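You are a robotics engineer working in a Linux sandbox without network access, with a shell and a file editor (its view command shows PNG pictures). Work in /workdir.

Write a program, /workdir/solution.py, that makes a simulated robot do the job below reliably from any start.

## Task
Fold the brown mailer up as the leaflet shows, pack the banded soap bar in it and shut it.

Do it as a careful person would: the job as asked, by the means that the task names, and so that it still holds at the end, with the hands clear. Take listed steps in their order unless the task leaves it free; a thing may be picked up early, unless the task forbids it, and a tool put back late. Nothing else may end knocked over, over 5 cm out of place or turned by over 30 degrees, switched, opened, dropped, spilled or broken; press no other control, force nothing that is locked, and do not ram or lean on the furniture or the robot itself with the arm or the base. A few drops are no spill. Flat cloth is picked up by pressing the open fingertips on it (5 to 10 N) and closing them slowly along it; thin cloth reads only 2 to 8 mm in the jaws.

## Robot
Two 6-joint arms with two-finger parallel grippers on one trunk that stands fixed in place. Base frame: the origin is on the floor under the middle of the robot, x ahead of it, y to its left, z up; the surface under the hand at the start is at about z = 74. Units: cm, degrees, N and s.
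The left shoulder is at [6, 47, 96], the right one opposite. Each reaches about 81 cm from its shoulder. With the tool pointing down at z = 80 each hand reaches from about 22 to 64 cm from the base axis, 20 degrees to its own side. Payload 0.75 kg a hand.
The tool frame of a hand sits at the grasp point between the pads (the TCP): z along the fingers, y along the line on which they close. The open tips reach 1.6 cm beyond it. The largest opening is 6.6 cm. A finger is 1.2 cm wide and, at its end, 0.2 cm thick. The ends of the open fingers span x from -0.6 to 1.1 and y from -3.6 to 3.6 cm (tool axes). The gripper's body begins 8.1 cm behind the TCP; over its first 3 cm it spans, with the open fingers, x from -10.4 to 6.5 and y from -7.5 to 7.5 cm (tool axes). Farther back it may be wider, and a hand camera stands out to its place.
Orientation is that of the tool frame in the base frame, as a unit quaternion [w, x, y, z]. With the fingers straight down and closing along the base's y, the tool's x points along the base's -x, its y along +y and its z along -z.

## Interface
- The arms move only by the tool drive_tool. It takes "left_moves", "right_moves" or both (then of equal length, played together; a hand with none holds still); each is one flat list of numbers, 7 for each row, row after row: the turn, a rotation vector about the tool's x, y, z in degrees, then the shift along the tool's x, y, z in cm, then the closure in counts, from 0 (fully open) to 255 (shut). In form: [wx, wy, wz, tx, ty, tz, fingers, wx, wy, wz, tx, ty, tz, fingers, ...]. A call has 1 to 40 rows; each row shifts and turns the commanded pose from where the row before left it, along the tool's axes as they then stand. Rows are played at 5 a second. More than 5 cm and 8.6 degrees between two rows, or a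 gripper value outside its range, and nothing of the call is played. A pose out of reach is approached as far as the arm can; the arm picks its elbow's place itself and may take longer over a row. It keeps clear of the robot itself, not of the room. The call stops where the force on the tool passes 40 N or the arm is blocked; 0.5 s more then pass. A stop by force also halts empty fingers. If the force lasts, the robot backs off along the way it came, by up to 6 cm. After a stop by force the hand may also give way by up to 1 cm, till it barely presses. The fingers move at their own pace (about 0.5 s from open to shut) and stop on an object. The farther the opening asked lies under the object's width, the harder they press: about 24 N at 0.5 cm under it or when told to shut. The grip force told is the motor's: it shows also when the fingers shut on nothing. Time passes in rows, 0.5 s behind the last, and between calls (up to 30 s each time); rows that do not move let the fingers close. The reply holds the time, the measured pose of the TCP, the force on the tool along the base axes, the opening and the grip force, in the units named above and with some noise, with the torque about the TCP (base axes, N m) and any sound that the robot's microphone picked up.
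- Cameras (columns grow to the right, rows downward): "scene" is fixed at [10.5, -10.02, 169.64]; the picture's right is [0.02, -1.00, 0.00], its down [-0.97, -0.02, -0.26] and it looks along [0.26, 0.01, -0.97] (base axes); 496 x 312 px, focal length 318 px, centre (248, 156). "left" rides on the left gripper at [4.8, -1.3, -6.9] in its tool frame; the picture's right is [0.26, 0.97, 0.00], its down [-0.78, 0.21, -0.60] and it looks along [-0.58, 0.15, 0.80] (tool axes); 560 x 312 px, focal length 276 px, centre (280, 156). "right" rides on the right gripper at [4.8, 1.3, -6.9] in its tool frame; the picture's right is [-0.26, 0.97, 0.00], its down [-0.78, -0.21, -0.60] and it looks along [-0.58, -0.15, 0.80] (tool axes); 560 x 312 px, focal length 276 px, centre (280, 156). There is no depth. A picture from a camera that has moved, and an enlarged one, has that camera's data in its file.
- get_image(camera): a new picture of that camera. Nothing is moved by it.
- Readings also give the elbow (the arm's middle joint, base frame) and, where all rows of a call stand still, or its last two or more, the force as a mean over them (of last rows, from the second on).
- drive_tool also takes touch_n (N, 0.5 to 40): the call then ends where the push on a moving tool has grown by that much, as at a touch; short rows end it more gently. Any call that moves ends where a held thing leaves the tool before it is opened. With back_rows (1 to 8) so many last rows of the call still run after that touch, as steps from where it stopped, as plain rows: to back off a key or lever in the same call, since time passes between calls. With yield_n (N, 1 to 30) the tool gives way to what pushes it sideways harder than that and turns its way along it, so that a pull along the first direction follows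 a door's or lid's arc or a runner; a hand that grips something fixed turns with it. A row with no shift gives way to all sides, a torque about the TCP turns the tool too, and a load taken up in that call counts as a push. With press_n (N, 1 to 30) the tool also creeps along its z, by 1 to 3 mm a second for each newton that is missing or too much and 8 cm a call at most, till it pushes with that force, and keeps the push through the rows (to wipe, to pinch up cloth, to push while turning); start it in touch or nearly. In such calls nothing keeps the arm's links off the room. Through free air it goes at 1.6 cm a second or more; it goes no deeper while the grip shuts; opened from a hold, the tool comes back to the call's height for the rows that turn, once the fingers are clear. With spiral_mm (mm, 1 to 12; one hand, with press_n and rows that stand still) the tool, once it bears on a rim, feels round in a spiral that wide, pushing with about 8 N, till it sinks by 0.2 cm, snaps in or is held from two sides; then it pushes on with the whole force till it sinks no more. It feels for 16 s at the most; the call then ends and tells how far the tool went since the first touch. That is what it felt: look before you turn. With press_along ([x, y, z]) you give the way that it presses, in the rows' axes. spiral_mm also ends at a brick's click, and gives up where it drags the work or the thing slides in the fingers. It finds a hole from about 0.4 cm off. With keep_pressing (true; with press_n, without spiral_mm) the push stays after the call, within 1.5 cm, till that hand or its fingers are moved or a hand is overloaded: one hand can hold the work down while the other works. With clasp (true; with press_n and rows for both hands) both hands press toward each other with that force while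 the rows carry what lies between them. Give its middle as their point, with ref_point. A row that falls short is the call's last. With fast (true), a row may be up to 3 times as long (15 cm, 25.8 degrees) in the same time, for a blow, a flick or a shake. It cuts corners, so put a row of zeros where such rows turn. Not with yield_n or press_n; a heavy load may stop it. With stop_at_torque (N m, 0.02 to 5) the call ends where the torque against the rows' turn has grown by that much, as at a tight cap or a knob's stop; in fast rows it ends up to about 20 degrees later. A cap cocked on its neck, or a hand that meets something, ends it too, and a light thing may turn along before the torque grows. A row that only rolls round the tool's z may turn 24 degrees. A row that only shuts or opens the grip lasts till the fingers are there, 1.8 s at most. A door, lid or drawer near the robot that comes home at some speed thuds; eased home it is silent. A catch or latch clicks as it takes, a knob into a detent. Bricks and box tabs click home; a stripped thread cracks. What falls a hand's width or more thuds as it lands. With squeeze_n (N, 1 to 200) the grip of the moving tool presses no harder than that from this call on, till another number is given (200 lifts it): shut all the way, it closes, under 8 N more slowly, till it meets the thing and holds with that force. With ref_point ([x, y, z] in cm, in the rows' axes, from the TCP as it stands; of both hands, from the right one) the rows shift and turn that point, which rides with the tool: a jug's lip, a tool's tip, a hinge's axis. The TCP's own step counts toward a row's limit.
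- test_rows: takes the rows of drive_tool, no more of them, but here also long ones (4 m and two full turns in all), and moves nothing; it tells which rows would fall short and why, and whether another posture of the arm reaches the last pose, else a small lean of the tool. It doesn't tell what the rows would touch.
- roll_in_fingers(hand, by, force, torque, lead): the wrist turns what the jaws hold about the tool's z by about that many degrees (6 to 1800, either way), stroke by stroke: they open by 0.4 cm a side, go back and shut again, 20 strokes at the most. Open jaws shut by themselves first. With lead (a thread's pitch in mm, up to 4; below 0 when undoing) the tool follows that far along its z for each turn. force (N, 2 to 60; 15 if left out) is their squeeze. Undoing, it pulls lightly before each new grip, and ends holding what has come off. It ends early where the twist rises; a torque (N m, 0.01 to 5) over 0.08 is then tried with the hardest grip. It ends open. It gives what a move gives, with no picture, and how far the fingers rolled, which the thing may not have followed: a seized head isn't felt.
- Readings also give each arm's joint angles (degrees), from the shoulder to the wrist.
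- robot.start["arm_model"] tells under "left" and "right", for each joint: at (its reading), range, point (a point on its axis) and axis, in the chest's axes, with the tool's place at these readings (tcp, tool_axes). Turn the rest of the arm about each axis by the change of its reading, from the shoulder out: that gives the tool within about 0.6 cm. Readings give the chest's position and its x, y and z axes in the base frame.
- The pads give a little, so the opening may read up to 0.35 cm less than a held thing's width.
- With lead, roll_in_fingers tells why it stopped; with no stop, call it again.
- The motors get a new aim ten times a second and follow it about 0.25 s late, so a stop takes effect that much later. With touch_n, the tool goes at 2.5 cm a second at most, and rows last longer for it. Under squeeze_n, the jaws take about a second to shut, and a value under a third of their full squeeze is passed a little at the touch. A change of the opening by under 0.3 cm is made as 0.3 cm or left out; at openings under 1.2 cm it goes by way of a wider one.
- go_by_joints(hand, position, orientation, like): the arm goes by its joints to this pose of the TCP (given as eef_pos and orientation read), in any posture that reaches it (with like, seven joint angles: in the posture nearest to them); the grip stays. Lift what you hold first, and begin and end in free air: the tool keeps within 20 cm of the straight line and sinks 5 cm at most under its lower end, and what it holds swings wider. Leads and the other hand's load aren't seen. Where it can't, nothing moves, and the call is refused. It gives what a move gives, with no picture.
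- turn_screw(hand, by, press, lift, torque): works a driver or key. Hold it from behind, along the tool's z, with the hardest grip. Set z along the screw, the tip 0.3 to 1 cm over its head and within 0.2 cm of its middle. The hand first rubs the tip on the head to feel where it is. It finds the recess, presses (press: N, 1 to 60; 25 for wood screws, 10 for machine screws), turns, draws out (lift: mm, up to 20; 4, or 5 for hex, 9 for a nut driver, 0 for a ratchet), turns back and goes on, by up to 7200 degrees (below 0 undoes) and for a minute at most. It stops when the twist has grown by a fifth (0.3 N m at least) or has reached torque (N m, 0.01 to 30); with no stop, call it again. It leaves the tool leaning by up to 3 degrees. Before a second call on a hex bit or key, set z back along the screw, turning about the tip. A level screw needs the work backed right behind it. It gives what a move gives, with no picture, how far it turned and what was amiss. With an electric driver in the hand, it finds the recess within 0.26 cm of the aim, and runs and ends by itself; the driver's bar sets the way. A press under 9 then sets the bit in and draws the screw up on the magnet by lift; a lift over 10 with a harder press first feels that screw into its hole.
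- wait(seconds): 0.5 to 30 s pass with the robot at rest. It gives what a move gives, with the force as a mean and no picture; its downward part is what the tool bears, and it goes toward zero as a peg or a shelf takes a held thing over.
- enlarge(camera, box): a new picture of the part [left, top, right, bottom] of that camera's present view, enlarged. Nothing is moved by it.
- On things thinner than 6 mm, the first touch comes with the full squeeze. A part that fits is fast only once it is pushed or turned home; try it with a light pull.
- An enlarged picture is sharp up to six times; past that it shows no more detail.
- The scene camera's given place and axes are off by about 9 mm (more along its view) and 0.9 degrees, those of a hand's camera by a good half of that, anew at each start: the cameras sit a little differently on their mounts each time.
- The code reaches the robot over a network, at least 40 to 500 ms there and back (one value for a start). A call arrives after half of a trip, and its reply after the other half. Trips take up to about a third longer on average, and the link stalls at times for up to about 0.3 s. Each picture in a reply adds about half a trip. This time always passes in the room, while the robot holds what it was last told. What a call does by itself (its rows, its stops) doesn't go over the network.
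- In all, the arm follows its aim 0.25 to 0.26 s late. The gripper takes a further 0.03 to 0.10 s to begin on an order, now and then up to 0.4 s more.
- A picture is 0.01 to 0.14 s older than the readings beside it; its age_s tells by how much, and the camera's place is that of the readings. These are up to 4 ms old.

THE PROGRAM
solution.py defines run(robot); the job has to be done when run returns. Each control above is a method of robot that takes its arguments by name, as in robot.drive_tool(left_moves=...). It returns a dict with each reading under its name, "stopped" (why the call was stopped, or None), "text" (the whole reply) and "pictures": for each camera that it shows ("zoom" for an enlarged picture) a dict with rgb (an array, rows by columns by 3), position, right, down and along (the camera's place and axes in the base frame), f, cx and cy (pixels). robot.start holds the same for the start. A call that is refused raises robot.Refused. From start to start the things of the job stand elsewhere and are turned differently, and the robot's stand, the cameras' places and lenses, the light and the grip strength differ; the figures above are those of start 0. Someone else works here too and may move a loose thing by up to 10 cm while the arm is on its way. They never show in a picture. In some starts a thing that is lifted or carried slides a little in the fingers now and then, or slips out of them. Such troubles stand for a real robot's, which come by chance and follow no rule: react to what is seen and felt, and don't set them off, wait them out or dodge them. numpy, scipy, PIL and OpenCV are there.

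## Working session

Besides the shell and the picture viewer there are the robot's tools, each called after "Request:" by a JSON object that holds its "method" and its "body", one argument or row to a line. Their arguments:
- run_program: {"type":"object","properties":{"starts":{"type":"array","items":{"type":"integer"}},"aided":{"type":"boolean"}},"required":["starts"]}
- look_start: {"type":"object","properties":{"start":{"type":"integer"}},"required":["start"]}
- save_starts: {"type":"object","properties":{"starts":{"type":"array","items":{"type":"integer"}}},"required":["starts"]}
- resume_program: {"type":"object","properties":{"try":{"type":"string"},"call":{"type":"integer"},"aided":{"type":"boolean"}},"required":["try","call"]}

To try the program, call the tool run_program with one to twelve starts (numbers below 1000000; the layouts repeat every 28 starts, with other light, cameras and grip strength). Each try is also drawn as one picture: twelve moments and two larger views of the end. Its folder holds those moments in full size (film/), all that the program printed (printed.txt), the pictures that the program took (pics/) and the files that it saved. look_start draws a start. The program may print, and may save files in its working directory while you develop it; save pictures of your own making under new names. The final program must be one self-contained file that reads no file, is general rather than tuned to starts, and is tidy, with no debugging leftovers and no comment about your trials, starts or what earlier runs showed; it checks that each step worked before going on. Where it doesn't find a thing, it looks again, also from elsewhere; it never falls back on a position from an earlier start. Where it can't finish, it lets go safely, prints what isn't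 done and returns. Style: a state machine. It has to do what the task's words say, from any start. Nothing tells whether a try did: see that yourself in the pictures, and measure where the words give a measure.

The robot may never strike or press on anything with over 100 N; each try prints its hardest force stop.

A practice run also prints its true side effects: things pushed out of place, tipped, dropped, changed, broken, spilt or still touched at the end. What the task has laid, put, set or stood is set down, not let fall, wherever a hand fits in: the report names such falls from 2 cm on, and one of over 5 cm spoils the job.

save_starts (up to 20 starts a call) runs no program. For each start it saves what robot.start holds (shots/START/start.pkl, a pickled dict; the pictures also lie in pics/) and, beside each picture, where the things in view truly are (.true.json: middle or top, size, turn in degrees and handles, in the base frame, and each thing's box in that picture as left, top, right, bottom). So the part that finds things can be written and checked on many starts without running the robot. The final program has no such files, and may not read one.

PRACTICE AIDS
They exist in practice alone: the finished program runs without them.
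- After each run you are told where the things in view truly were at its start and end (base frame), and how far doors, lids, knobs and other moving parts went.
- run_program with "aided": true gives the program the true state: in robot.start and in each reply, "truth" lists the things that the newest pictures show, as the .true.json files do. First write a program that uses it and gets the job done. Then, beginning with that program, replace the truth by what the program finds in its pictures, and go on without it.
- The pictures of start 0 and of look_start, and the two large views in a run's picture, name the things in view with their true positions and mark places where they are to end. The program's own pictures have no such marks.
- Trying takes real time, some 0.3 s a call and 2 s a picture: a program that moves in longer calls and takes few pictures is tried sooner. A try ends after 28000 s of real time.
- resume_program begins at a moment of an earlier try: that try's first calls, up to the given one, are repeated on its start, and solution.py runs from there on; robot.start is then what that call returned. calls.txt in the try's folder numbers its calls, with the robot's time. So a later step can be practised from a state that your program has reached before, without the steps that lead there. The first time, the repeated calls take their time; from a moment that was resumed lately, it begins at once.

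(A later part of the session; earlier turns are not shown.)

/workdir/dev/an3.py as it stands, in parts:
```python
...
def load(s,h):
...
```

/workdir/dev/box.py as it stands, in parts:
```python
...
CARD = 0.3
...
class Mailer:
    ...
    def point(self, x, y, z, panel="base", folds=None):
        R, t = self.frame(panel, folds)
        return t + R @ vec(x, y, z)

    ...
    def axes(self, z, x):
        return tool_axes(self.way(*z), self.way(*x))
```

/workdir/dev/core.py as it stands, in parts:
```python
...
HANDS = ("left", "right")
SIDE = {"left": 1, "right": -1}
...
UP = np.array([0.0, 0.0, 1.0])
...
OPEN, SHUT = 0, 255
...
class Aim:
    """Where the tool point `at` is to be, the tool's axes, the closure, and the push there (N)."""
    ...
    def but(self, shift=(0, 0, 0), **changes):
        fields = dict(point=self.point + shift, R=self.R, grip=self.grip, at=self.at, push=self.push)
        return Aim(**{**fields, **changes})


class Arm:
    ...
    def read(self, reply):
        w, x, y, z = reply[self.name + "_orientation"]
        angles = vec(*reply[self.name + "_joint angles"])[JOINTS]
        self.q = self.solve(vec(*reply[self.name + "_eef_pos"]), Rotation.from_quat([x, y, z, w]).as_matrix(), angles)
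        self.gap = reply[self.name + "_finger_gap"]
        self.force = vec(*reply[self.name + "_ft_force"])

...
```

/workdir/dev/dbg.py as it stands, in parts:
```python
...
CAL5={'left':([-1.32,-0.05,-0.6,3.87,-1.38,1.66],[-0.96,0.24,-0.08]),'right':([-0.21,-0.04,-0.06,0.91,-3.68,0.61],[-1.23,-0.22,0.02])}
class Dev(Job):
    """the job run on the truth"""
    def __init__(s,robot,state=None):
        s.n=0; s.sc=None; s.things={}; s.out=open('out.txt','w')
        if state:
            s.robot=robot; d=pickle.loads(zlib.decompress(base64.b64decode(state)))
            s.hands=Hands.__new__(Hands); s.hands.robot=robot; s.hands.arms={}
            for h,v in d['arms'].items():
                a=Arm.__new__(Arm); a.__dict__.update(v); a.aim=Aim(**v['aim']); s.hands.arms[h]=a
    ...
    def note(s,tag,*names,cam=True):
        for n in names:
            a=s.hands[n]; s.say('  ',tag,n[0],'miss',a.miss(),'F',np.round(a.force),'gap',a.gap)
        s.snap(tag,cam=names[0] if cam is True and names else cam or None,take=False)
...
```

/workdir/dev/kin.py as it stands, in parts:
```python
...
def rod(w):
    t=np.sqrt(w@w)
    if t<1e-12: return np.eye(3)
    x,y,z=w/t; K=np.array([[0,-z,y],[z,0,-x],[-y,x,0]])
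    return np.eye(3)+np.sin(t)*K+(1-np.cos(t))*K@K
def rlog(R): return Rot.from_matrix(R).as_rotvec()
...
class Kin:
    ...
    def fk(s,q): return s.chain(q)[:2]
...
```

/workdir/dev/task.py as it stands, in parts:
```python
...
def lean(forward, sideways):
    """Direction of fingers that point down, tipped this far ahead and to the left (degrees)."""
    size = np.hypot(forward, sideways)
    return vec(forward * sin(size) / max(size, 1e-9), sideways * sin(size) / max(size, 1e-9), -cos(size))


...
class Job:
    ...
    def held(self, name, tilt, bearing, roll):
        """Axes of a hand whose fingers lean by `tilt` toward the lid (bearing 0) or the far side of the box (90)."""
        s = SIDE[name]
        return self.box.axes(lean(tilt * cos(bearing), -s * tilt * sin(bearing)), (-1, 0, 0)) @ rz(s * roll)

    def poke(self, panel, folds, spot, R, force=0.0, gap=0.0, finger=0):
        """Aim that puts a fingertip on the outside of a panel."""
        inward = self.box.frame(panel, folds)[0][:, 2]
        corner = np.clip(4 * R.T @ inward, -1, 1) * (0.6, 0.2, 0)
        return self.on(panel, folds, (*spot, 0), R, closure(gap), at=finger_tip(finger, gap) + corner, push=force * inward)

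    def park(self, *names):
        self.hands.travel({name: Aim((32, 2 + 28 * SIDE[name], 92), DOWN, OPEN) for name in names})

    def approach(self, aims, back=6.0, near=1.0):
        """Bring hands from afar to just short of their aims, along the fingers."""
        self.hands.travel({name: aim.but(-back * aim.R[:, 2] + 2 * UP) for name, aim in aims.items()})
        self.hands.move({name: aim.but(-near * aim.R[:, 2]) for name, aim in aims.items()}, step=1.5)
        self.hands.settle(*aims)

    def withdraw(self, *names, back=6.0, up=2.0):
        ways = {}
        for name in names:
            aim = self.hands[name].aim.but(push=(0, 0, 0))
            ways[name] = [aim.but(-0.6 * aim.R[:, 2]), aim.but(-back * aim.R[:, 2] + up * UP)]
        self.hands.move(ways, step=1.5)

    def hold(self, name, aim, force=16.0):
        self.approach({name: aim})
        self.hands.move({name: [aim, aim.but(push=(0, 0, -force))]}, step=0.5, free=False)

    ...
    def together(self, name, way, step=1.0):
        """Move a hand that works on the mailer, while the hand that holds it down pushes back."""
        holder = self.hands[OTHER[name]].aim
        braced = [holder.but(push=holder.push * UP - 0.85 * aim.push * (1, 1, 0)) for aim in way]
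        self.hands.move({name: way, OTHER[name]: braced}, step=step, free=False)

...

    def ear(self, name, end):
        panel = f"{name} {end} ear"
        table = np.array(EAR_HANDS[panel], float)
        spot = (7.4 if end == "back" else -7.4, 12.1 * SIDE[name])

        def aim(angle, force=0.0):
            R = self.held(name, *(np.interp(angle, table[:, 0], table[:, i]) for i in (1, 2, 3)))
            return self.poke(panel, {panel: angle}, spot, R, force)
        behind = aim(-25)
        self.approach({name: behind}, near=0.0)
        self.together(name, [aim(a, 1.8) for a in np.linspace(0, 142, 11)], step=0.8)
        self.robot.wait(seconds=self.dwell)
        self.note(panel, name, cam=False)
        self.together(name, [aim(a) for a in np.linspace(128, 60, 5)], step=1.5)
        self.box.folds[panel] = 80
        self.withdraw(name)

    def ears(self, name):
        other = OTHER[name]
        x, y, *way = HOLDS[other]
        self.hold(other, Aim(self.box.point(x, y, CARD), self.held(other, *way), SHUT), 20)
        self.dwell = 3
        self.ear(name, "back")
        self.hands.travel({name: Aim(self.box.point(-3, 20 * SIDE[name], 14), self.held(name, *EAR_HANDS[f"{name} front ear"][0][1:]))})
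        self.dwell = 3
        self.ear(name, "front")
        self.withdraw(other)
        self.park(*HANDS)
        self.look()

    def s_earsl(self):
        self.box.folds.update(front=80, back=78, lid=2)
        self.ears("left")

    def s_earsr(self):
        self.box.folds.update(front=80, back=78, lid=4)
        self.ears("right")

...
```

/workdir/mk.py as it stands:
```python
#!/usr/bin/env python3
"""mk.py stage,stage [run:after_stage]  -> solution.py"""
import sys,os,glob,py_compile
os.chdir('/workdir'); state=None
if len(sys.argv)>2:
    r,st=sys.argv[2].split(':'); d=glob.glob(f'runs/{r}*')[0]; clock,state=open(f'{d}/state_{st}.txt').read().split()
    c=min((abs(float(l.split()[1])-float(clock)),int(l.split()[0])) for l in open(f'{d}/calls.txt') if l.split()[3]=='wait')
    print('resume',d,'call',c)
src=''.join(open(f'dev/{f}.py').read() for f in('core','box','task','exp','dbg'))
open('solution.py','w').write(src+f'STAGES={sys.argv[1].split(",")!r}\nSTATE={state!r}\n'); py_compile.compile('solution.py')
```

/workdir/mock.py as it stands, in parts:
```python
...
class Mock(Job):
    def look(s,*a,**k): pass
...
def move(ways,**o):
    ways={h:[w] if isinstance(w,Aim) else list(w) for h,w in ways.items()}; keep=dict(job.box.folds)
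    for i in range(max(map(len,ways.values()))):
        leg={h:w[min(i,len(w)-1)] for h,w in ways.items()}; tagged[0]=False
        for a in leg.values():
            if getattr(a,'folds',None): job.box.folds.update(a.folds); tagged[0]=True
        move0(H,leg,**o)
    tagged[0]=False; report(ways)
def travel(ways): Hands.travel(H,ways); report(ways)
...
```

```bash
cd /workdir; cat dev/an3.py dev/vis0.py dev/an2.py; cat runs/010_start5/solution.py | tail -45
```

```text
import pickle,sys; sys.path.insert(0,'/workdir/dev')
from kin import *; from vis0 import *
from scipy.optimize import least_squares
np.set_printoptions(precision=2,suppress=True,linewidth=200)
def grav(K,q):
    p,R,ax,pt=K.chain(q)
    ms=[(0.8,pt[1]+0.7*(pt[2]-pt[1])),(0.32,pt[2]+0.45*(pt[4]-pt[2])),(0.41,pt[2]+0.85*(pt[4]-pt[2])),(0.115,p-R[:,2]*15),(0.6,p+R@[-1.5,0,-10])]
    own=[1,2,3,4,5]; tau=np.zeros(6)
    for j in range(6):
        for o,(m,c) in zip(own,ms):
            if o>=j: tau[j]+=ax[j]@np.cross((c-pt[j])/100,[0,0,-9.81*m])
    return tau
def load(s,h):
    D=pickle.load(open(f'/tmp/fits{s}.pkl','rb')); K=Kin(D['start'],h); S=[]
    for o in D['fits']:
        f=o['fit']
        if o['h']!=h or f['good']<80 or f['good']<0.9*len(f['res']): continue
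        r=o['r']; q=np.array(r[h+'_joint angles'])[USED]; p=np.array(r[h+'_eef_pos']); R=quatR(r[h+'_orientation'])
        c=o['cam']; Rc=Rot.from_matrix(camR(c)).as_matrix()
        S.append(dict(q=K.ik(p,R,q),p=p,R=R,Rc=Rc,pc=c['position'],Rt=f['R'],pt=f['p'],kind=o['kind'],A=f['A'],F=r[h+'_ft_force'],Tq=r[h+'_torque']))
    Rm=Rot.from_matrix([x['R'].T@x['Rc'] for x in S]).mean().as_matrix(); tm=np.mean([x['R'].T@(x['pc']-x['p']) for x in S],0)
    for x in S: x['R']=x['Rc']@Rm.T; x['q']=K.ik(x['p'],x['R'],x['q']); x['g']=grav(K,x['q'])
    return K,S,Rm,tm
if __name__=='__main__':
  for s in(5,6,8):
    for h in('left','right'):
        K,S,Rm,tm=load(s,h)
        def res(x,mode,raw=False):
            out=[]
            for d in S:
                dq=x[:6].copy()
                if mode>=1: dq+=x[12:18]*d['g']
                if mode>=2: dq+=x[18:24]*np.tanh(d['g']/np.array([1,.5,.3,.05,.05,.03]))
                p,R=K.fk(d['q']+dq); p=p+x[24:27]
                Rt=d['Rt']@(Rm@rod(np.radians(x[6:9]))).T; pt=d['pt']-Rt@(tm+x[9:12])
                out.append(np.r_[pt-p,np.degrees(rlog(Rt@R.T))*(1 if raw else 0.25)])
            if raw: return np.array(out)
            return np.r_[np.ravel(out),x*0.01,x[24:27]*0.1]
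        print(s,h,len(S),'mount',tm,'raw',np.sqrt((res(np.zeros(27),0,True)**2).mean(0)))
        for mode in(0,1,2):
            r=least_squares(res,np.zeros(27),args=(mode,),loss='soft_l1',f_scale=0.1); x=r.x
            print('  ',mode,np.sqrt((res(x,mode,True)**2).mean(0)),'off',x[:6],'mnt',x[6:12],'c',x[12:18] if mode else '','b',x[18:24] if mode>1 else '',x[24:])
import numpy as np, cv2
from scipy import ndimage as ndi
from kin import rod, rlog
TH=0.3
HALF=[(-10.6,1.0),(-10.6,8.55),(-10.45,8.6),(-10.3,10.7),(-8.85,13.3),(-5.85,13.3),(-5.5,12.95),(-5.25,12.95),(-5.25,14.4),(-4.92,14.45),(-4.6,20.38),(-0.95,20.38),(-0.9,20.68),(0.9,20.68),(0.95,20.38),(4.6,20.38),(4.92,14.45),(5.25,14.4),(5.25,12.95),(5.5,12.95),(5.85,13.3),(8.85,13.3),(10.3,10.7),(10.45,8.6),(10.9,8.2),(11.4,9.3),(12.3,10.35),(13.6,11.4),(15.25,12.38),(18.35,12.38),(20.0,7.85),(20.6,7.8),(20.65,7.3),(23.6,7.3),(24.5,7.05),(25.2,6.4),(25.45,5.5),(25.45,0)]
def outline_samples(half=HALF,ds=0.5):
    P=[];N=[];E=[]
    for i in range(len(half)-1):
        a,b=np.array(half[i]),np.array(half[i+1]); L=np.linalg.norm(b-a)
        if L<1.0: continue
        d=(b-a)/L; n=np.array([-d[1],d[0]])
        for t in np.linspace(0.3,L-0.3,max(2,int(L/ds))):
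            for sg in(1,-1):
                P.append([*((a+d*t)*[1,sg]),TH]); N.append([*(n*[1,sg]),0]); E.append(i)
    for sg in (1,-1):
        for x in (-0.7,-0.25,0.25,0.7):
            P.append([x,sg*7.98,TH]); N.append([0,sg,0]); E.append(100)
            P.append([x,sg*8.42,TH]); N.append([0,-sg,0]); E.append(101)
        P.append([1.08,sg*8.2,TH]); N.append([-1,0,0]); E.append(102)
        P.append([-1.08,sg*8.2,TH]); N.append([1,0,0]); E.append(102)
    return np.array(P),np.array(N,float),np.array(E)
def camR(c): return np.column_stack([c['right'],c['down'],c['along']])
def project(Rc,pc,c,P):
    q=(P-pc)@Rc; z=np.maximum(q[:,2],1e-3)
    return np.stack([c['cx']+c['f']*q[:,0]/z,c['cy']+c['f']*q[:,1]/z],1),q[:,2]
def brown(rgb):
    im=rgb.astype(np.float32); s=im.sum(2)
    r=(im[...,0]+1)/(im[...,2]+1); ok=s>0.6*np.percentile(s,90)
    k=np.percentile(r[ok],15); k=min(k,1.3)
    return im[...,0]-k*im[...,2],s/3
def sample(im,uv): return cv2.remap(im,(uv[...,0]-0.5).astype(np.float32),(uv[...,1]-0.5).astype(np.float32),cv2.INTER_LINEAR,borderMode=cv2.BORDER_REPLICATE)
def find_edges(F,L,uv,n,rng,dark):
    t=np.arange(-rng-3,rng+3.01,0.5); pts=uv[:,None]+n[:,None]*t[None,:,None]
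    f=sample(F,pts); l=sample(L,pts); gr=f[:,:-4]-f[:,4:]; tt=t[2:-2]
    gr=gr[:,4:-4]; tt=tt[4:-4]; out=l[:,12:]
    sc=np.where(out>dark,gr,0)*(1-0.3*np.abs(tt)/rng)
    k=sc.argmax(1); i=np.arange(len(k)); k=np.clip(k,2,len(tt)-3)
    w=np.stack([np.maximum(gr[i,k+j]-0.5*gr[i,k],0) for j in range(-2,3)],1)+1e-6
    off=tt[k]+0.5*(w@np.arange(-2,3))/w.sum(1)
    return off,sc[i,k]
def fit_cam(c,P,N,Rc,pc,coarse=True):
    F,L=brown(c['rgb']); F=cv2.GaussianBlur(F,(0,0),0.8); H,W=F.shape; dark=0.35*np.percentile(L,90)
    lvl=np.percentile(F,90)
    if coarse:
        G=cv2.GaussianBlur(np.clip(F/lvl,0,1),(0,0),2); Lb=(L>dark).astype(np.float32); best=(-1e9,None)
        for a in np.radians(np.arange(-6,6.1,1.5)):
            R1=Rc@rod(np.array([0,0,a])); uv,z=project(R1,pc,c,P); u2,_=project(R1,pc,c,P+0.1*N); n=u2-uv; n/=np.linalg.norm(n,axis=1)[:,None]+1e-9
            ok=(z>3)&(uv[:,0]>-30)&(uv[:,0]<W+30)&(uv[:,1]>-30)&(uv[:,1]<H+30); uv=uv[ok]; n=n[ok]
            if len(uv)<10: return None
            S=np.array([(x,y) for x in range(-39,40,3) for y in range(-39,40,3)],float)
            pi=uv[None]+S[:,None]-4*n; po=pi+8*n
            ins=(po[...,0]>0)&(po[...,0]<W)&(po[...,1]>0)&(po[...,1]<H)
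            sc=((sample(G,pi)-sample(G,po))*sample(Lb,po)*sample(Lb,pi)*ins).sum(1)
            k=sc.argmax()
            if sc[k]>best[0]: best=(sc[k],R1@rod(np.array([S[k,1],-S[k,0],0])/c['f']/1.2))
        Rc=best[1]
    for rng in (14,12,9,7,5,3,3,2,2):
        uv,z=project(Rc,pc,c,P); u2,_=project(Rc,pc,c,P+0.02*N); u3,_=project(Rc,pc,c,P+0.02*np.cross(N,[0,0,1]))
        d=u3-uv; d/=np.linalg.norm(d,axis=1)[:,None]+1e-12; n=np.stack([-d[:,1],d[:,0]],1); gain=((u2-uv)*n).sum(1)/0.02; n*=np.sign(gain)[:,None]
        ok=(z>3)&(uv[:,0]>4)&(uv[:,0]<W-4)&(uv[:,1]>4)&(uv[:,1]<H-4); idx=np.where(ok)[0]
        if len(idx)<15: return None
        off,sc=find_edges(F,L,uv[idx],n[idx],rng,dark); g=sc>0.2*lvl; idx=idx[g]; off=off[g]
        if len(idx)<15: return None
        tgt=uv[idx]+n[idx]*off[:,None]; nn=n[idx]
        for it in range(4):
            q=(P[idx]-pc)@Rc; u,_=project(Rc,pc,c,P[idx]); r=((u-tgt)*nn).sum(1)
            a=c['f']/q[:,2:]*np.column_stack([nn,-(nn*q[:,:2]).sum(1)/q[:,2]])
            J=np.hstack([np.cross(a,q),-a]); w=1/(1+(r/(0.25*rng))**2)
            A=J.T@(J*w[:,None]); dx=-np.linalg.solve(A+np.diag([200,200,200,1,1,1.])*0.3,J.T@(w*r))
            pc=pc+Rc@dx[3:]; Rc=Rc@rod(dx[:3])
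    return dict(R=Rc,p=pc,idx=idx,res=r,w=w,gain=np.abs(gain[idx]),tgt=tgt,n=nn,A=A,nvis=ok.sum())
import pickle,sys; sys.path.insert(0,'/workdir/dev')
from kin import *; from vis0 import *
np.set_printoptions(precision=2,suppress=True,linewidth=200)
P0,N0,E=outline_samples(); allr=[]
for s in (5,6,8):
    D=pickle.load(open(f'/workdir/runs/010_start{s}/log.pkl','rb'))
    m=[t for t in D['start']['truth'] if t['name']=='brown mailer'][0]
    Rm=rod(np.array([0,0,np.radians(m['yaw']+90)])); P=P0@Rm.T+[*m['centre'][:2],74]; N=N0@Rm.T
    out=[];ims=[]
    for d in D['log']:
        if 'pic' not in d: continue
        c=d['pic']; Rc=Rot.from_matrix(camR(c)).as_matrix(); f=fit_cam(c,P,N,Rc,c['position'])
        if f is None: continue
        good=(np.abs(f['res'])<1).sum()
        im=c['rgb'].copy(); uv,z=project(f['R'],f['p'],c,P)
        for u in uv[z>3]: cv2.circle(im,(int(u[0]),int(u[1])),1,(255,0,0),-1)
        cv2.putText(im,f'{good}/{f["nvis"]} {np.median(np.abs(f["res"])):.2f}',(5,20),0,0.7,(255,255,0),2)
        if d['kind']=='fin': ims.append(cv2.resize(im,(400,223),interpolation=cv2.INTER_AREA))
        f['good']=good; out.append(dict(h=d['h'],r=d['r'],kind=d['kind'],cam={k:v for k,v in c.items() if k!='rgb'},fit=f))
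        if good>60 and good>0.8*len(f['res']): allr.append(np.column_stack([E[f['idx']],-f['res']/f['gain'],f['gain']]))
    pickle.dump(dict(fits=out,P=P,start=D['start']),open(f'/tmp/fits{s}.pkl','wb'))
    if s==5: cv2.imwrite('/tmp/s.png',np.vstack([np.hstack(ims[i:i+4]) for i in range(28,44,4)])[:,:,::-1])
    print(s,len(out),[o['fit']['good'] for o in out])
A=np.vstack(allr)
for e in np.unique(A[:,0]):
    a=A[A[:,0]==e]; print(int(e),HALF[int(e):int(e)+2] if e<100 else '',len(a),np.round([np.median(a[:,1]),a[:,1].std()],3))
        p0=g.pos(h); g.go(**{h:[(g.cmd[h][0]+d*step,None,None)]})
        lag.append((g.cmd[h][0]-g.pos(h))@d)
        if verbose: print('  dsc',round(lag[-1],2),g.pos(h),g.F(h))
        if k>=2 and lag[-1]-min(lag)>0.22: break
    if extra: g.go(**{h:[(g.cmd[h][0]+d*extra,None,None)]})
    return k
def resume(robot,grips=(0,0)):
    r=robot.wait(seconds=0.5); robot.start.update({k:v for k,v in r.items() if k!='pictures'})
    g=Rig(robot); g.cmd['left'][2],g.cmd['right'][2]=grips
    return g
def dumpcmd(g): print('CMD',{h:[list(map(float,np.round(c[0],3))),list(map(float,np.round(Rot.from_matrix(c[1]).as_rotvec(),5))),float(c[2])] for h,c in g.cmd.items()})
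def setcmd(g,d):
    for h,c in d.items(): g.cmd[h]=[np.array(c[0]),Rot.from_rotvec(c[1]).as_matrix(),c[2]]
import pickle
def run(robot):
    g=Rig(robot); T=Truth(g); rng=np.random.default_rng(1); log=[]
    def rec(h,pic=False,kind=''):
        d=dict(h=h,kind=kind,cmd=[np.array(g.cmd[h][0]),np.array(g.cmd[h][1])],r={k:v for k,v in g.last.items() if k.startswith(h+'_')})
        if pic: d['pic']=g.pic(h)
        log.append(d)
    park={'left':[30,32,100],'right':[30,-36,100]}
    g.go(left=[(park['left'],DOWN,0)],right=[(park['right'],DOWN,0)])
    sc=[zoom_at(g,T.W([7,0,0]),22)]
    for h,sg in(('left',1),('right',-1)):
        n=0
        while n<36:
            tilt=rng.uniform(0,60); az=rng.uniform(-50,50); roll=rng.uniform(-100,100)
            R=Rz(az)@Rx(-sg*tilt)@Rz(-az+roll)@DOWN
            tgt=T.W([rng.uniform(-2,12),rng.uniform(-8,8)+sg*3,0])
            view=R@unit([-0.45,0.1*sg,0.85]); cam=R@np.array([4.8,-1.3*sg,-6.9])
            if view[2]>-0.45: continue
            dist=rng.uniform(17,28)
            p=tgt-view*dist-cam
            pts=np.array([p+R@np.array(v) for v in([0,4,2],[0,-4,2],[-11,7.5,-9],[-11,-7.5,-9],[7,7.5,-8],[7,-7.5,-8],[-12,0,-14],[0,0,-22])])
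            if pts[:,2].min()<79 or pts[:,0].min()<20 or pts[:,0].max()>58: continue
            n+=1
            g.go(**{h:[(g.cmd[h][0]+[0,0,4],None,0),(p+[0,0,4],R,0)]}); rec(h,kind='big')
            d=unit(rng.normal(size=3))
            g.go(**{h:[(p+d*2+[0,0,1],R,0)]}); rec(h,kind='mid')
            g.go(**{h:[(p,R,0)]},hold=2); rec(h,True,'fin')
            if n%4==0:
                for k in range(6):
                    g.go(**{h:[(g.cmd[h][0]+d*0.25,None,0)]}); rec(h,k in(1,5),'small')
        g.go(**{h:[(g.cmd[h][0]+[0,0,6],None,0),(park[h],DOWN,0)]})
    pickle.dump(dict(log=log,start=robot.start,sc=sc),open('log.pkl','wb'))
```

```bash
cd /workdir; ls /tmp/fits*.pkl || python3 dev/an2.py >/dev/null; cat > /tmp/a.py <<'EOF'
import sys; sys.path.insert(0,'/workdir/dev')
from an3 import *
for s in (5,6,8):
    out={}
    for h in('left','right'):
        K,S,Rm,tm=load(s,h)
        def res(x):
            o=[]
            for d in S:
                p,R=K.fk(d['q']+x[:6]); p=p+x[12:15]
                Rt=d['Rt']@(Rm@rod(np.radians(x[6:9]))).T; pt=d['pt']-Rt@(tm+x[9:12])
                o.append(np.r_[pt-p,np.degrees(rlog(Rt@R.T))*0.25])
            return np.r_[np.ravel(o),x*0.01,x[12:15]*0.1]
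        x=least_squares(res,np.zeros(15),loss='soft_l1',f_scale=0.1).x
        out[h]=(np.round(x[:6],2).tolist(),np.round(x[12:15],2).tolist()); print('   ',s,h,'mount',x[6:12])
    D=pickle.load(open(f'/workdir/runs/010_start{s}/log.pkl','rb')); m=[t for t in D['start']['truth'] if t['name']=='brown mailer'][0]
    print(s,m['centre'],m['yaw'],out)
EOF
python3 /tmp/a.py; grep -n CAL5 dev/dbg.py
```

```text
/tmp/fits5.pkl
/tmp/fits6.pkl
/tmp/fits8.pkl
    5 left mount [-0.13  0.9  -1.41  0.38  0.21  0.12]
    5 right mount [-0.03 -0.36  0.48  0.08  0.2  -0.39]
5 [32.4, -4.2, 74.1] -85.0 {'left': ([-1.32, -0.05, -0.6, 3.87, -1.38, 1.66], [-0.96, 0.24, -0.08]), 'right': ([-0.21, -0.04, -0.06, 0.91, -3.68, 0.61], [-1.23, -0.22, 0.02])}
    6 left mount [-0.28 -0.16  0.98 -0.7  -0.3  -0.98]
    6 right mount [ 0.23 -0.42 -0.03 -0.87 -0.52  0.13]
6 [36.9, -3.6, 74.1] -101.0 {'left': ([0.36, 0.24, -0.52, -1.71, -0.95, -0.83], [-0.58, -0.14, -0.16]), 'right': ([-0.48, -0.28, -0.04, 3.28, 2.95, 0.21], [1.32, -0.46, -0.15])}
    8 left mount [ 0.35 -0.04  1.09  0.15  0.13 -0.41]
    8 right mount [ 0.17  0.22  0.05 -0.31  0.08 -0.21]
8 [34.1, -1.8, 74.1] -106.0 {'left': ([-0.86, 0.08, -0.58, 2.73, -0.24, -0.91], [-0.36, 0.3, 0.07]), 'right': ([0.04, -0.47, 0.67, 1.09, -0.25, -0.07], [0.53, -0.18, 0.14])}
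9:CAL5={'left':([-1.32,-0.05,-0.6,3.87,-1.38,1.66],[-0.96,0.24,-0.08]),'right':([-0.21,-0.04,-0.06,0.91,-3.68,0.61],[-1.23,-0.22,0.02])}
22:        for h,(o,sh) in CAL5.items():
```

```bash
cd /workdir; python3 - <<'EOF'
s=open('dev/dbg.py').read()
s=s.replace("class Dev(Job):","""CAL={(32.4,-4.2):CAL5,(36.9,-3.6):{'left': ([0.36, 0.24, -0.52, -1.71, -0.95, -0.83], [-0.58, -0.14, -0.16]), 'right': ([-0.48, -0.28, -0.04, 3.28, 2.95, 0.21], [1.32, -0.46, -0.15])},
(34.1,-1.8):{'left': ([-0.86, 0.08, -0.58, 2.73, -0.24, -0.91], [-0.36, 0.3, 0.07]), 'right': ([0.04, -0.47, 0.67, 1.09, -0.25, -0.07], [0.53, -0.18, 0.14])}}
class Dev(Job):""")
s=s.replace("CAL5.items()","CAL[tuple(s.box.centre[:2])].items()")
open('dev/dbg.py','w').write(s)
EOF
cat > dev/exp.py <<'EOF'

def s_creep(self):
    box, hands = self.box, self.hands
    box.folds.update(front=80)
    self.hold("left", Aim(box.point(3.9, 1.0, CARD), box.axes(lean(-20, -28), (-0.5, -0.87, 0)), SHUT), 20)
    R = self.held("right", 15, 60, -90)
    at = lambda a, f=0: self.poke("front", {"front": a}, (-9.4, -4.5), R, f)
    self.approach({"right": at(55)})
    for top, f, dwell in ((152, 14, 3),):
        self.together("right", [at(a, 4) for a in np.linspace(85, 135, 4)] + [at(top, f)], step=1.2)
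        self.robot.wait(seconds=dwell)
        self.note(f"top{top}", "right", cam=False)
        self.together("right", [at(a) for a in np.linspace(130, 60, 4)], step=2.5)
        self.note("free", cam=False)
Job.s_creep = s_creep
EOF
./mk.py drag,front,creep
```

```text
(no output)
```

Request:
{"method": "run_program", "body": {
  "starts": [6,8],
  "aided": true
}}

```text
start 6: the program ran to its end; ended at 150 s after 77 calls; force stops 0; side effects: order box is still touched; picture: runs/059_start6/film.png
truly, at the start (base frame, cm): brown mailer middle [36.9, -3.6, 74.1], turned -101.0 degrees; banded soap bar middle [39.4, -32.4, 75.5], turned 11.0 degrees; brown mailer inside top [37.2, -3.7, 74.3], turned -101.0 degrees; brown mailer left front ear middle [31.4, 8.4, 74.1], turned to -0.0 degrees (shut 90.0, open 0.0); brown mailer left outer wall middle [39.1, 7.8, 74.1], turned to -0.0 degrees (shut 90.0, open 0.0); guest soap middle [38.8, -42.0, 76.7], turned -88.0 degrees; guest soap middle [32.8, -42.0, 76.7], turned -92.0 degrees; brown mailer left wall top middle [39.7, 10.8, 74.1], turned to -0.0 degrees (shut 90.0, open 0.0); brown mailer left inner wall middle [40.3, 13.7, 74.1], turned to -0.0 degrees (shut 90.0, open 0.0); guest soap middle [44.8, -42.0, 76.7], turned -93.0 degrees; brown mailer front wall middle [29.1, -2.1, 74.1], turned to 0.0 degrees (shut 90.0, open 0.0); guest soap middle [26.8, -42.0, 76.7], turned -87.0 degrees; brown mailer left back ear middle [46.6, 5.4, 74.1], turned to 0.0 degrees (shut 90.0, open 0.0); brown mailer right inner wall middle [33.4, -21.0, 74.1], turned to -0.0 degrees (shut 90.0, open 0.0); brown mailer back wall middle [44.6, -5.2, 74.1], turned to -0.0 degrees (shut 90.0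, open 0.0); brown mailer right wall top middle [34.0, -18.0, 74.1], turned to -0.0 degrees (shut 90.0, open 0.0)
truly, at the end (base frame, cm): brown mailer middle [37.0, -0.8, 74.1], turned -80.0 degrees; banded soap bar middle [39.4, -32.4, 75.5], turned 11.0 degrees; brown mailer inside top [37.4, -0.7, 74.3], turned -80.0 degrees; brown mailer back wall middle [44.8, 0.5, 74.2], turned to 0.0 degrees (shut 90.0, open 0.0); brown mailer front wall middle [31.8, -1.7, 76.9], turned to 89.0 degrees (shut 90.0, open 0.0); brown mailer left back ear middle [42.8, 11.1, 74.2], turned to 0.1 degrees (shut 90.0, open 0.0); brown mailer left outer wall middle [35.0, 10.6, 74.2], turned to 0.0 degrees (shut 90.0, open 0.0); brown mailer right outer wall middle [38.9, -12.2, 74.2], turned to 0.0 degrees (shut 90.0, open 0.0); brown mailer lid middle [52.4, 1.8, 74.2], turned to -0.0 degrees (shut 90.0, open 0.0); brown mailer right wall top middle [39.4, -15.3, 74.2], turned to -0.0 degrees (shut 90.0, open 0.0); brown mailer left wall top middle [34.5, 13.7, 74.2], turned to 0.0 degrees (shut 90.0, open 0.0); brown mailer right back ear middle [46.4, -10.1, 74.2], turned to 0.1 degrees (shut 90.0, open 0.0); brown mailer left front ear middle [29.2, 8.6, 76.7], turned to -24.4 degrees (shut 90.0, open 0.0); brown mailer left lid wing middle [50.8, 11.4, 74.2], turned to 0.0 degrees (shut 90.0, open 0.0); brown mailer right inner wall middle [39.9, -18.2, 74.2], turned to -0.0 degrees (shut 90.0, open 0.0); brown mailer left inner wall middle [34.0, 16.6, 74.2], turned to 0.0 degrees (shut 90.0, open 0.0)
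truly, parts that move: brown mailer left front ear turns from 90 (shut) to 0 (open) degrees: -0 at the start, -50.2 to -0 on the way, -24.4 at the end; brown mailer left outer wall turns from 90 (shut) to 0 (open) degrees: -0 at the start, -0 to 0.2 on the way, 0 at the end; brown mailer left wall top turns from 90 (shut) to 0 (open) degrees: -0 at the start, -0 to -0 on the way, 0 at the end; brown mailer left inner wall turns from 90 (shut) to 0 (open) degrees: -0 at the start, -0 to -0 on the way, 0 at the end; brown mailer front wall turns from 90 (shut) to 0 (open) degrees: 0 at the start, 0 to 152.4 on the way, 89 at the end; brown mailer left back ear turns from 90 (shut) to 0 (open) degrees: 0 at the start, -0.1 to 0.1 on the way, 0.1 at the end; brown mailer right inner wall turns from 90 (shut) to 0 (open) degrees: -0 at the start, -0 to -0 on the way, -0 at the end; brown mailer back wall turns from 90 (shut) to 0 (open) degrees: -0 at the start, -0 to 0.2 on the way, 0 at the end

start 8: the program ran to its end; ended at 130 s after 70 calls; force stops 0; side effects: order box is still touched; picture: runs/059_start8/film.png
truly, at the start (base frame, cm): brown mailer middle [34.1, -1.8, 74.1], turned -106.0 degrees; banded soap bar middle [29.1, -28.4, 75.5], turned 2.0 degrees; brown mailer inside top [34.5, -1.9, 74.3], turned -106.0 degrees; guest soap middle [38.8, -37.0, 76.7], turned -88.0 degrees; guest soap middle [44.8, -37.0, 76.7], turned -93.0 degrees; guest soap middle [32.8, -37.0, 76.7], turned -92.0 degrees; brown mailer left outer wall middle [37.3, 9.3, 74.1], turned to -0.0 degrees (shut 90.0, open 0.0); brown mailer left front ear middle [29.6, 10.7, 74.1], turned to -0.0 degrees (shut 90.0, open 0.0); brown mailer left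 wall top middle [38.2, 12.3, 74.1], turned to -0.0 degrees (shut 90.0, open 0.0); guest soap middle [26.8, -37.0, 76.7], turned -87.0 degrees; brown mailer left inner wall middle [39.0, 15.1, 74.1], turned to -0.0 degrees (shut 90.0, open 0.0); brown mailer front wall middle [26.5, 0.4, 74.1], turned to 0.0 degrees (shut 90.0, open 0.0); brown mailer left back ear middle [44.5, 6.3, 74.1], turned to 0.0 degrees (shut 90.0, open 0.0); brown mailer back wall middle [41.7, -4.1, 74.1], turned to -0.0 degrees (shut 90.0, open 0.0); brown mailer left lid wing middle [51.9, 3.0, 74.1], turned to 0.0 degrees (shut 90.0, open 0.0); brown mailer right lid wing middle [46.4, -15.5, 74.1], turned to 0.0 degrees (shut 90.0, open 0.0)
truly, at the end (base frame, cm): brown mailer middle [36.6, 1.0, 74.1], turned -77.0 degrees; banded soap bar middle [29.1, -28.4, 75.5], turned 2.0 degrees; brown mailer inside top [37.0, 1.1, 74.3], turned -77.0 degrees; brown mailer back wall middle [44.3, 2.7, 74.2], turned to 0.1 degrees (shut 90.0, open 0.0); brown mailer front wall middle [31.4, -0.2, 76.9], turned to 86.7 degrees (shut 90.0, open 0.0); brown mailer left back ear middle [41.7, 13.2, 74.2], turned to 0.1 degrees (shut 90.0, open 0.0); brown mailer left outer wall middle [34.0, 12.3, 74.2], turned to 0.2 degrees (shut 90.0, open 0.0); brown mailer lid middle [51.8, 4.5, 74.2], turned to -0.0 degrees (shut 90.0, open 0.0); brown mailer right outer wall middle [39.2, -10.3, 74.2], turned to 0.3 degrees (shut 90.0, open 0.0); brown mailer right wall top middle [39.9, -13.3, 74.2], turned to -0.0 degrees (shut 90.0, open 0.0); brown mailer right back ear middle [46.6, -7.8, 74.2], turned to 0.2 degrees (shut 90.0, open 0.0); brown mailer left lid wing middle [49.7, 13.9, 74.2], turned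 to 0.0 degrees (shut 90.0, open 0.0); brown mailer left wall top middle [33.3, 15.3, 74.2], turned to 0.0 degrees (shut 90.0, open 0.0); brown mailer left front ear middle [28.4, 10.0, 76.7], turned to -15.9 degrees (shut 90.0, open 0.0); brown mailer right inner wall middle [40.6, -16.3, 74.2], turned to -0.0 degrees (shut 90.0, open 0.0); brown mailer right lid wing middle [54.1, -5.0, 74.2], turned to 0.0 degrees (shut 90.0, open 0.0)
truly, parts that move: brown mailer left outer wall turns from 90 (shut) to 0 (open) degrees: -0 at the start, -0 to 0.2 on the way, 0.2 at the end; brown mailer left front ear turns from 90 (shut) to 0 (open) degrees: -0 at the start, -35.6 to -0 on the way, -15.9 at the end; brown mailer left wall top turns from 90 (shut) to 0 (open) degrees: -0 at the start, -0 to -0 on the way, 0 at the end; brown mailer left inner wall turns from 90 (shut) to 0 (open) degrees: -0 at the start, -0 to -0 on the way, 0 at the end; brown mailer front wall turns from 90 (shut) to 0 (open) degrees: 0 at the start, 0 to 148.8 on the way, 86.7 at the end; brown mailer left back ear turns from 90 (shut) to 0 (open) degrees: 0 at the start, 0 to 0.1 on the way, 0.1 at the end; brown mailer back wall turns from 90 (shut) to 0 (open) degrees: -0 at the start, -0 to 0.1 on the way, 0.1 at the end; brown mailer left lid wing turns from 90 (shut) to 0 (open) degrees: 0 at the start, 0 to 0 on the way, 0 at the end
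```

```bash
cd /workdir; for r in $(ls -d runs/* | tail -2); do echo $r; cat $r/out.txt; done
```

```text
runs/059_start6
[1] look M [36.9 -3.6] -11.0 (0, 74.1) 
[2] look M [36.6 -1.3] 7.0 (0, 74.2) 
   pried r miss [ 0.11 -0.54 -0.5 ] F [-11.  -1.  -5.] gap 5.08
[3] pried M [36.6 -1.2] 8.0 (0, 74.1) front=16
[4] free M [36.7 -1.1] 8.0 (0, 74.1) 
   pried r miss [ 0.69 -0.27 -0.01] F [-9. -2.  2.] gap 5.01
[5] pried M [36.8 -1. ] 9.0 (0, 74.1) front=54
[6] free M [36.8 -1. ] 9.0 (0, 74.1) front=25
   swept r miss [0.14 0.08 0.14] F [5. 7. 4.] gap 2.52
[7] swept M [37.  -0.8] 10.0 (0, 74.1) front=135
[8] look M [37.  -0.8] 10.0 (0, 74.2) 
   top152 r miss [ 0.35 -0.71  0.11] F [-11.  -6.  15.] gap 0.0
[9] top152 M [37.  -0.8] 10.0 (0, 74.1) front=152 Lfe=-50 Rfe=-50
[10] free M [37.  -0.8] 10.0 (0, 74.1) front=89 Lfe=-24 Rfe=-24
runs/059_start8
[1] look M [34.1 -1.8] -16.0 (0, 74.1) 
[2] look M [35.7  0.7] 9.0 (0, 74.2) 
   pried r miss [-0.07 -0.15 -0.77] F [-13.  -3.  -4.] gap 5.15
[3] pried M [35.7  0.5] 9.0 (0, 74.1) front=11
[4] free M [35.7  0.5] 9.0 (0, 74.1) 
   pried r miss [ 3.22 -1.44 -0.38] F [ 2.  3. -2.] gap 4.96
[5] pried M [35.5  0.5] 9.0 (0, 74.1) front=12
[6] free M [35.5  0.5] 9.0 (0, 74.1) front=12
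   swept r miss [-0.02  0.06  0.  ] F [1. 3. 2.] gap 2.59
[7] swept M [36.5  0.9] 12.0 (0, 74.1) front=132
[8] look M [36.4  0.9] 12.0 (0, 74.2) 
   top152 r miss [ 0.47 -0.44  0.35] F [-8. -5. 13.] gap 0.0
[9] top152 M [36.6  1. ] 13.0 (0, 74.1) front=149 Lfe=-36 Rfe=-36
[10] free M [36.6  1. ] 13.0 (0, 74.1) front=87 Lfe=-16 Rfe=-16
```

```bash
cd /workdir; python3 - <<'EOF'
s=open('dev/task.py').read()
s=s.replace('''    def ear(self, name, end):''','''    def s_press(self):
        box, hands = self.box, self.hands
        box.folds.update(front=80, back=78, lid=2)
        self.hold("right", Aim(box.point(-2, -13.3, CARD), box.axes(lean(0, 40), (-1, 0, 0)), SHUT), 20)
        R = self.held("left", 16, 110, 0)

        def aim(angle, x, force=0.0, bend=2.0):
            return self.poke("back" if x < 10.65 else "lid", {"back": angle, "lid": bend}, (x, 1.5), R, force)
        behind = aim(62, 21.5)
        hands.travel({"left": [behind.but(box.way(0, 14, 5)), behind.but(4 * UP)]})
        hands.move({"left": behind})
        way = [aim(a, 21.5, 1.5, 6) for a in np.linspace(80, 136, 6)] + [aim(138, 17, 2, 6), aim(139, 13, 3, 4), aim(140, 9.5, 5)]
        self.together("left", way, step=1.5)
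        self.note("slid", "left", cam=False)
        press = aim(153, 9.5, 14)
        self.together("left", [press.but(push=press.push * (0.6, 0.6, 1.1))], step=0.5)
        self.robot.wait(seconds=10)
        self.note("pressed", "left", cam=False)
        way = [aim(140, 9.5), aim(136, 13), aim(132, 17), aim(128, 21.5)] + [aim(a, 21.5) for a in np.linspace(115, 75, 4)]
        self.together("left", way, step=2.5)
        hands.move({"left": way[-1].but(box.way(1, 0, 6))})
        self.withdraw("right")
        self.park(*HANDS)
        self.look()

    def stand(self, name):
        """Push the lid from behind till the back wall is upright."""
        box, hands, s = self.box, self.hands, SIDE[name]
        R = self.held(name, 45, 100, 0)

        def aim(angle, force=0.0):
            return self.poke("lid", {"back": angle, "lid": 2}, (19.5, 5 * s), R, force)
        behind = aim(60)
        hands.travel({name: behind.but(box.way(0, 11 * s, 2))})
        hands.move({name: behind})
        self.together(name, [aim(78, 1), aim(95, 1)], step=1.2)
        self.note("stood", name, cam=False)
        self.together(name, [aim(75)], step=1.2)
        hands.move({name: aim(72).but(box.way(0, 11 * s, 2))})

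    def ear(self, name, end):''')
s=s.replace('''        behind = aim(-25)
        self.approach({name: behind}, near=0.0)
        self.together(name, [aim(a, 1.8) for a in np.linspace(0, 142, 11)], step=0.8)''','''        begin = -22 * (end == "back")
        self.approach({name: aim(begin - 25)}, near=0.0)
        self.together(name, [aim(a, 1.8) for a in np.linspace(begin, 142, 12)], step=0.8)''')
s=s.replace('''        self.hands.travel({name: Aim(self.box.point(-3, 20''','''        if name == "right":
            self.stand(name)
        self.hands.travel({name: Aim(self.box.point(-3, 20''')
s=s.replace('''        self.box.folds.update(front=80, back=78, lid=2)
        self.ears("left")''','''        self.box.folds.update({"front": 80, "back": 87, "lid": 3, "left back ear": -22, "right back ear": -22})
        self.ears("left")''')
s=s.replace("self.box.folds.update(front=80, back=78, lid=4)\n","self.box.folds.update(front=76, back=82, lid=3)\n")
open('dev/task.py','w').write(s)
EOF
./mock.py drag,front,back,press,earsl,earsr press; ./mk.py press 052:back
```

```text
press
  approach:50<hold:61 r  r.rail/soap=0.4
  hold:62<s_press:218 r  r.rail/soap=0.0
  s_press:225 l  l.finger+1/tuck=0.0 l.finger-1/tuck=0.0
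  together:97<s_press:227 lr  l.finger+1/tuck=0.0 l.finger+1/lid=0.0 l.finger-1/tuck=0.0 r.rail/soap=0.0 l.finger-1/lid=0.0
  together:97<s_press:230 lr  r.rail/soap=0.0 l.finger+1/lid=0.1 l.finger-1/lid=0.1
  together:97<s_press:234 lr  l.finger-1/tuck=0.0 l.finger+1/tuck=0.0 r.rail/soap=0.0 l.finger+1/back=0.0 l.finger-1/back=0.0
  s_press:235 l  l.finger+1/tuck=0.0 l.finger-1/tuck=0.0
  withdraw:58<s_press:236 r  r.rail/soap=0.0
earsl
  approach:50<hold:61 r  r.rail/right wing=0.8 r.rail/lid=0.8
  hold:62<ears:275 r  r.rail/right wing=0.6 r.rail/lid=0.6
  approach:50<ear:264 l  l.rail/left wing=0.8
  together:97<ear:265 lr  l.rail/left wing=0.0 l.motor/left wing=0.0 r.rail/right wing=0.6 r.rail/lid=0.6 l.rail/lid=0.8
  together:97<ear:268 lr  l.rail/left wing=0.5 l.motor/left wing=0.5 r.rail/right wing=0.6 r.rail/lid=0.6
  together:97<ear:265 lr  l.cam/left wing=0.2 r.rail/right wing=0.6 r.rail/lid=0.6
  together:97<ear:268 lr  l.cam/left wing=0.2 r.rail/right wing=0.6 r.rail/lid=0.6
  withdraw:58<ears:283 r  r.rail/lid=0.7 r.rail/right wing=0.7
earsr
  together:97<ear:265 rl  r.dummy/tuck=0.3 r.dummy/right wing=0.5 r.rail/right wing=0.7 r.dummy/lid=0.8 r.motor/right wing=1.1
  together:97<ear:268 rl  r.dummy/right wing=0.9 r.dummy/tuck=1.0
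  stand:249<ears:279 r  r.finger+1/tuck=0.0 r.finger-1/tuck=0.0 r.finger-1/right wing=0.2
  together:97<stand:250 rl  l.cam/lid=0.0 r.finger-1/tuck=0.0 l.cam/left wing=0.0 r.finger+1/tuck=0.0
  together:97<stand:252 rl  r.finger+1/tuck=0.0 r.finger-1/tuck=0.0
  stand:253<ears:279 r  r.finger-1/right wing=0.0 r.finger+1/tuck=0.1 r.finger+1/right wing=0.2
rows 977
resume runs/052_start5 call (0.0, 101)
```

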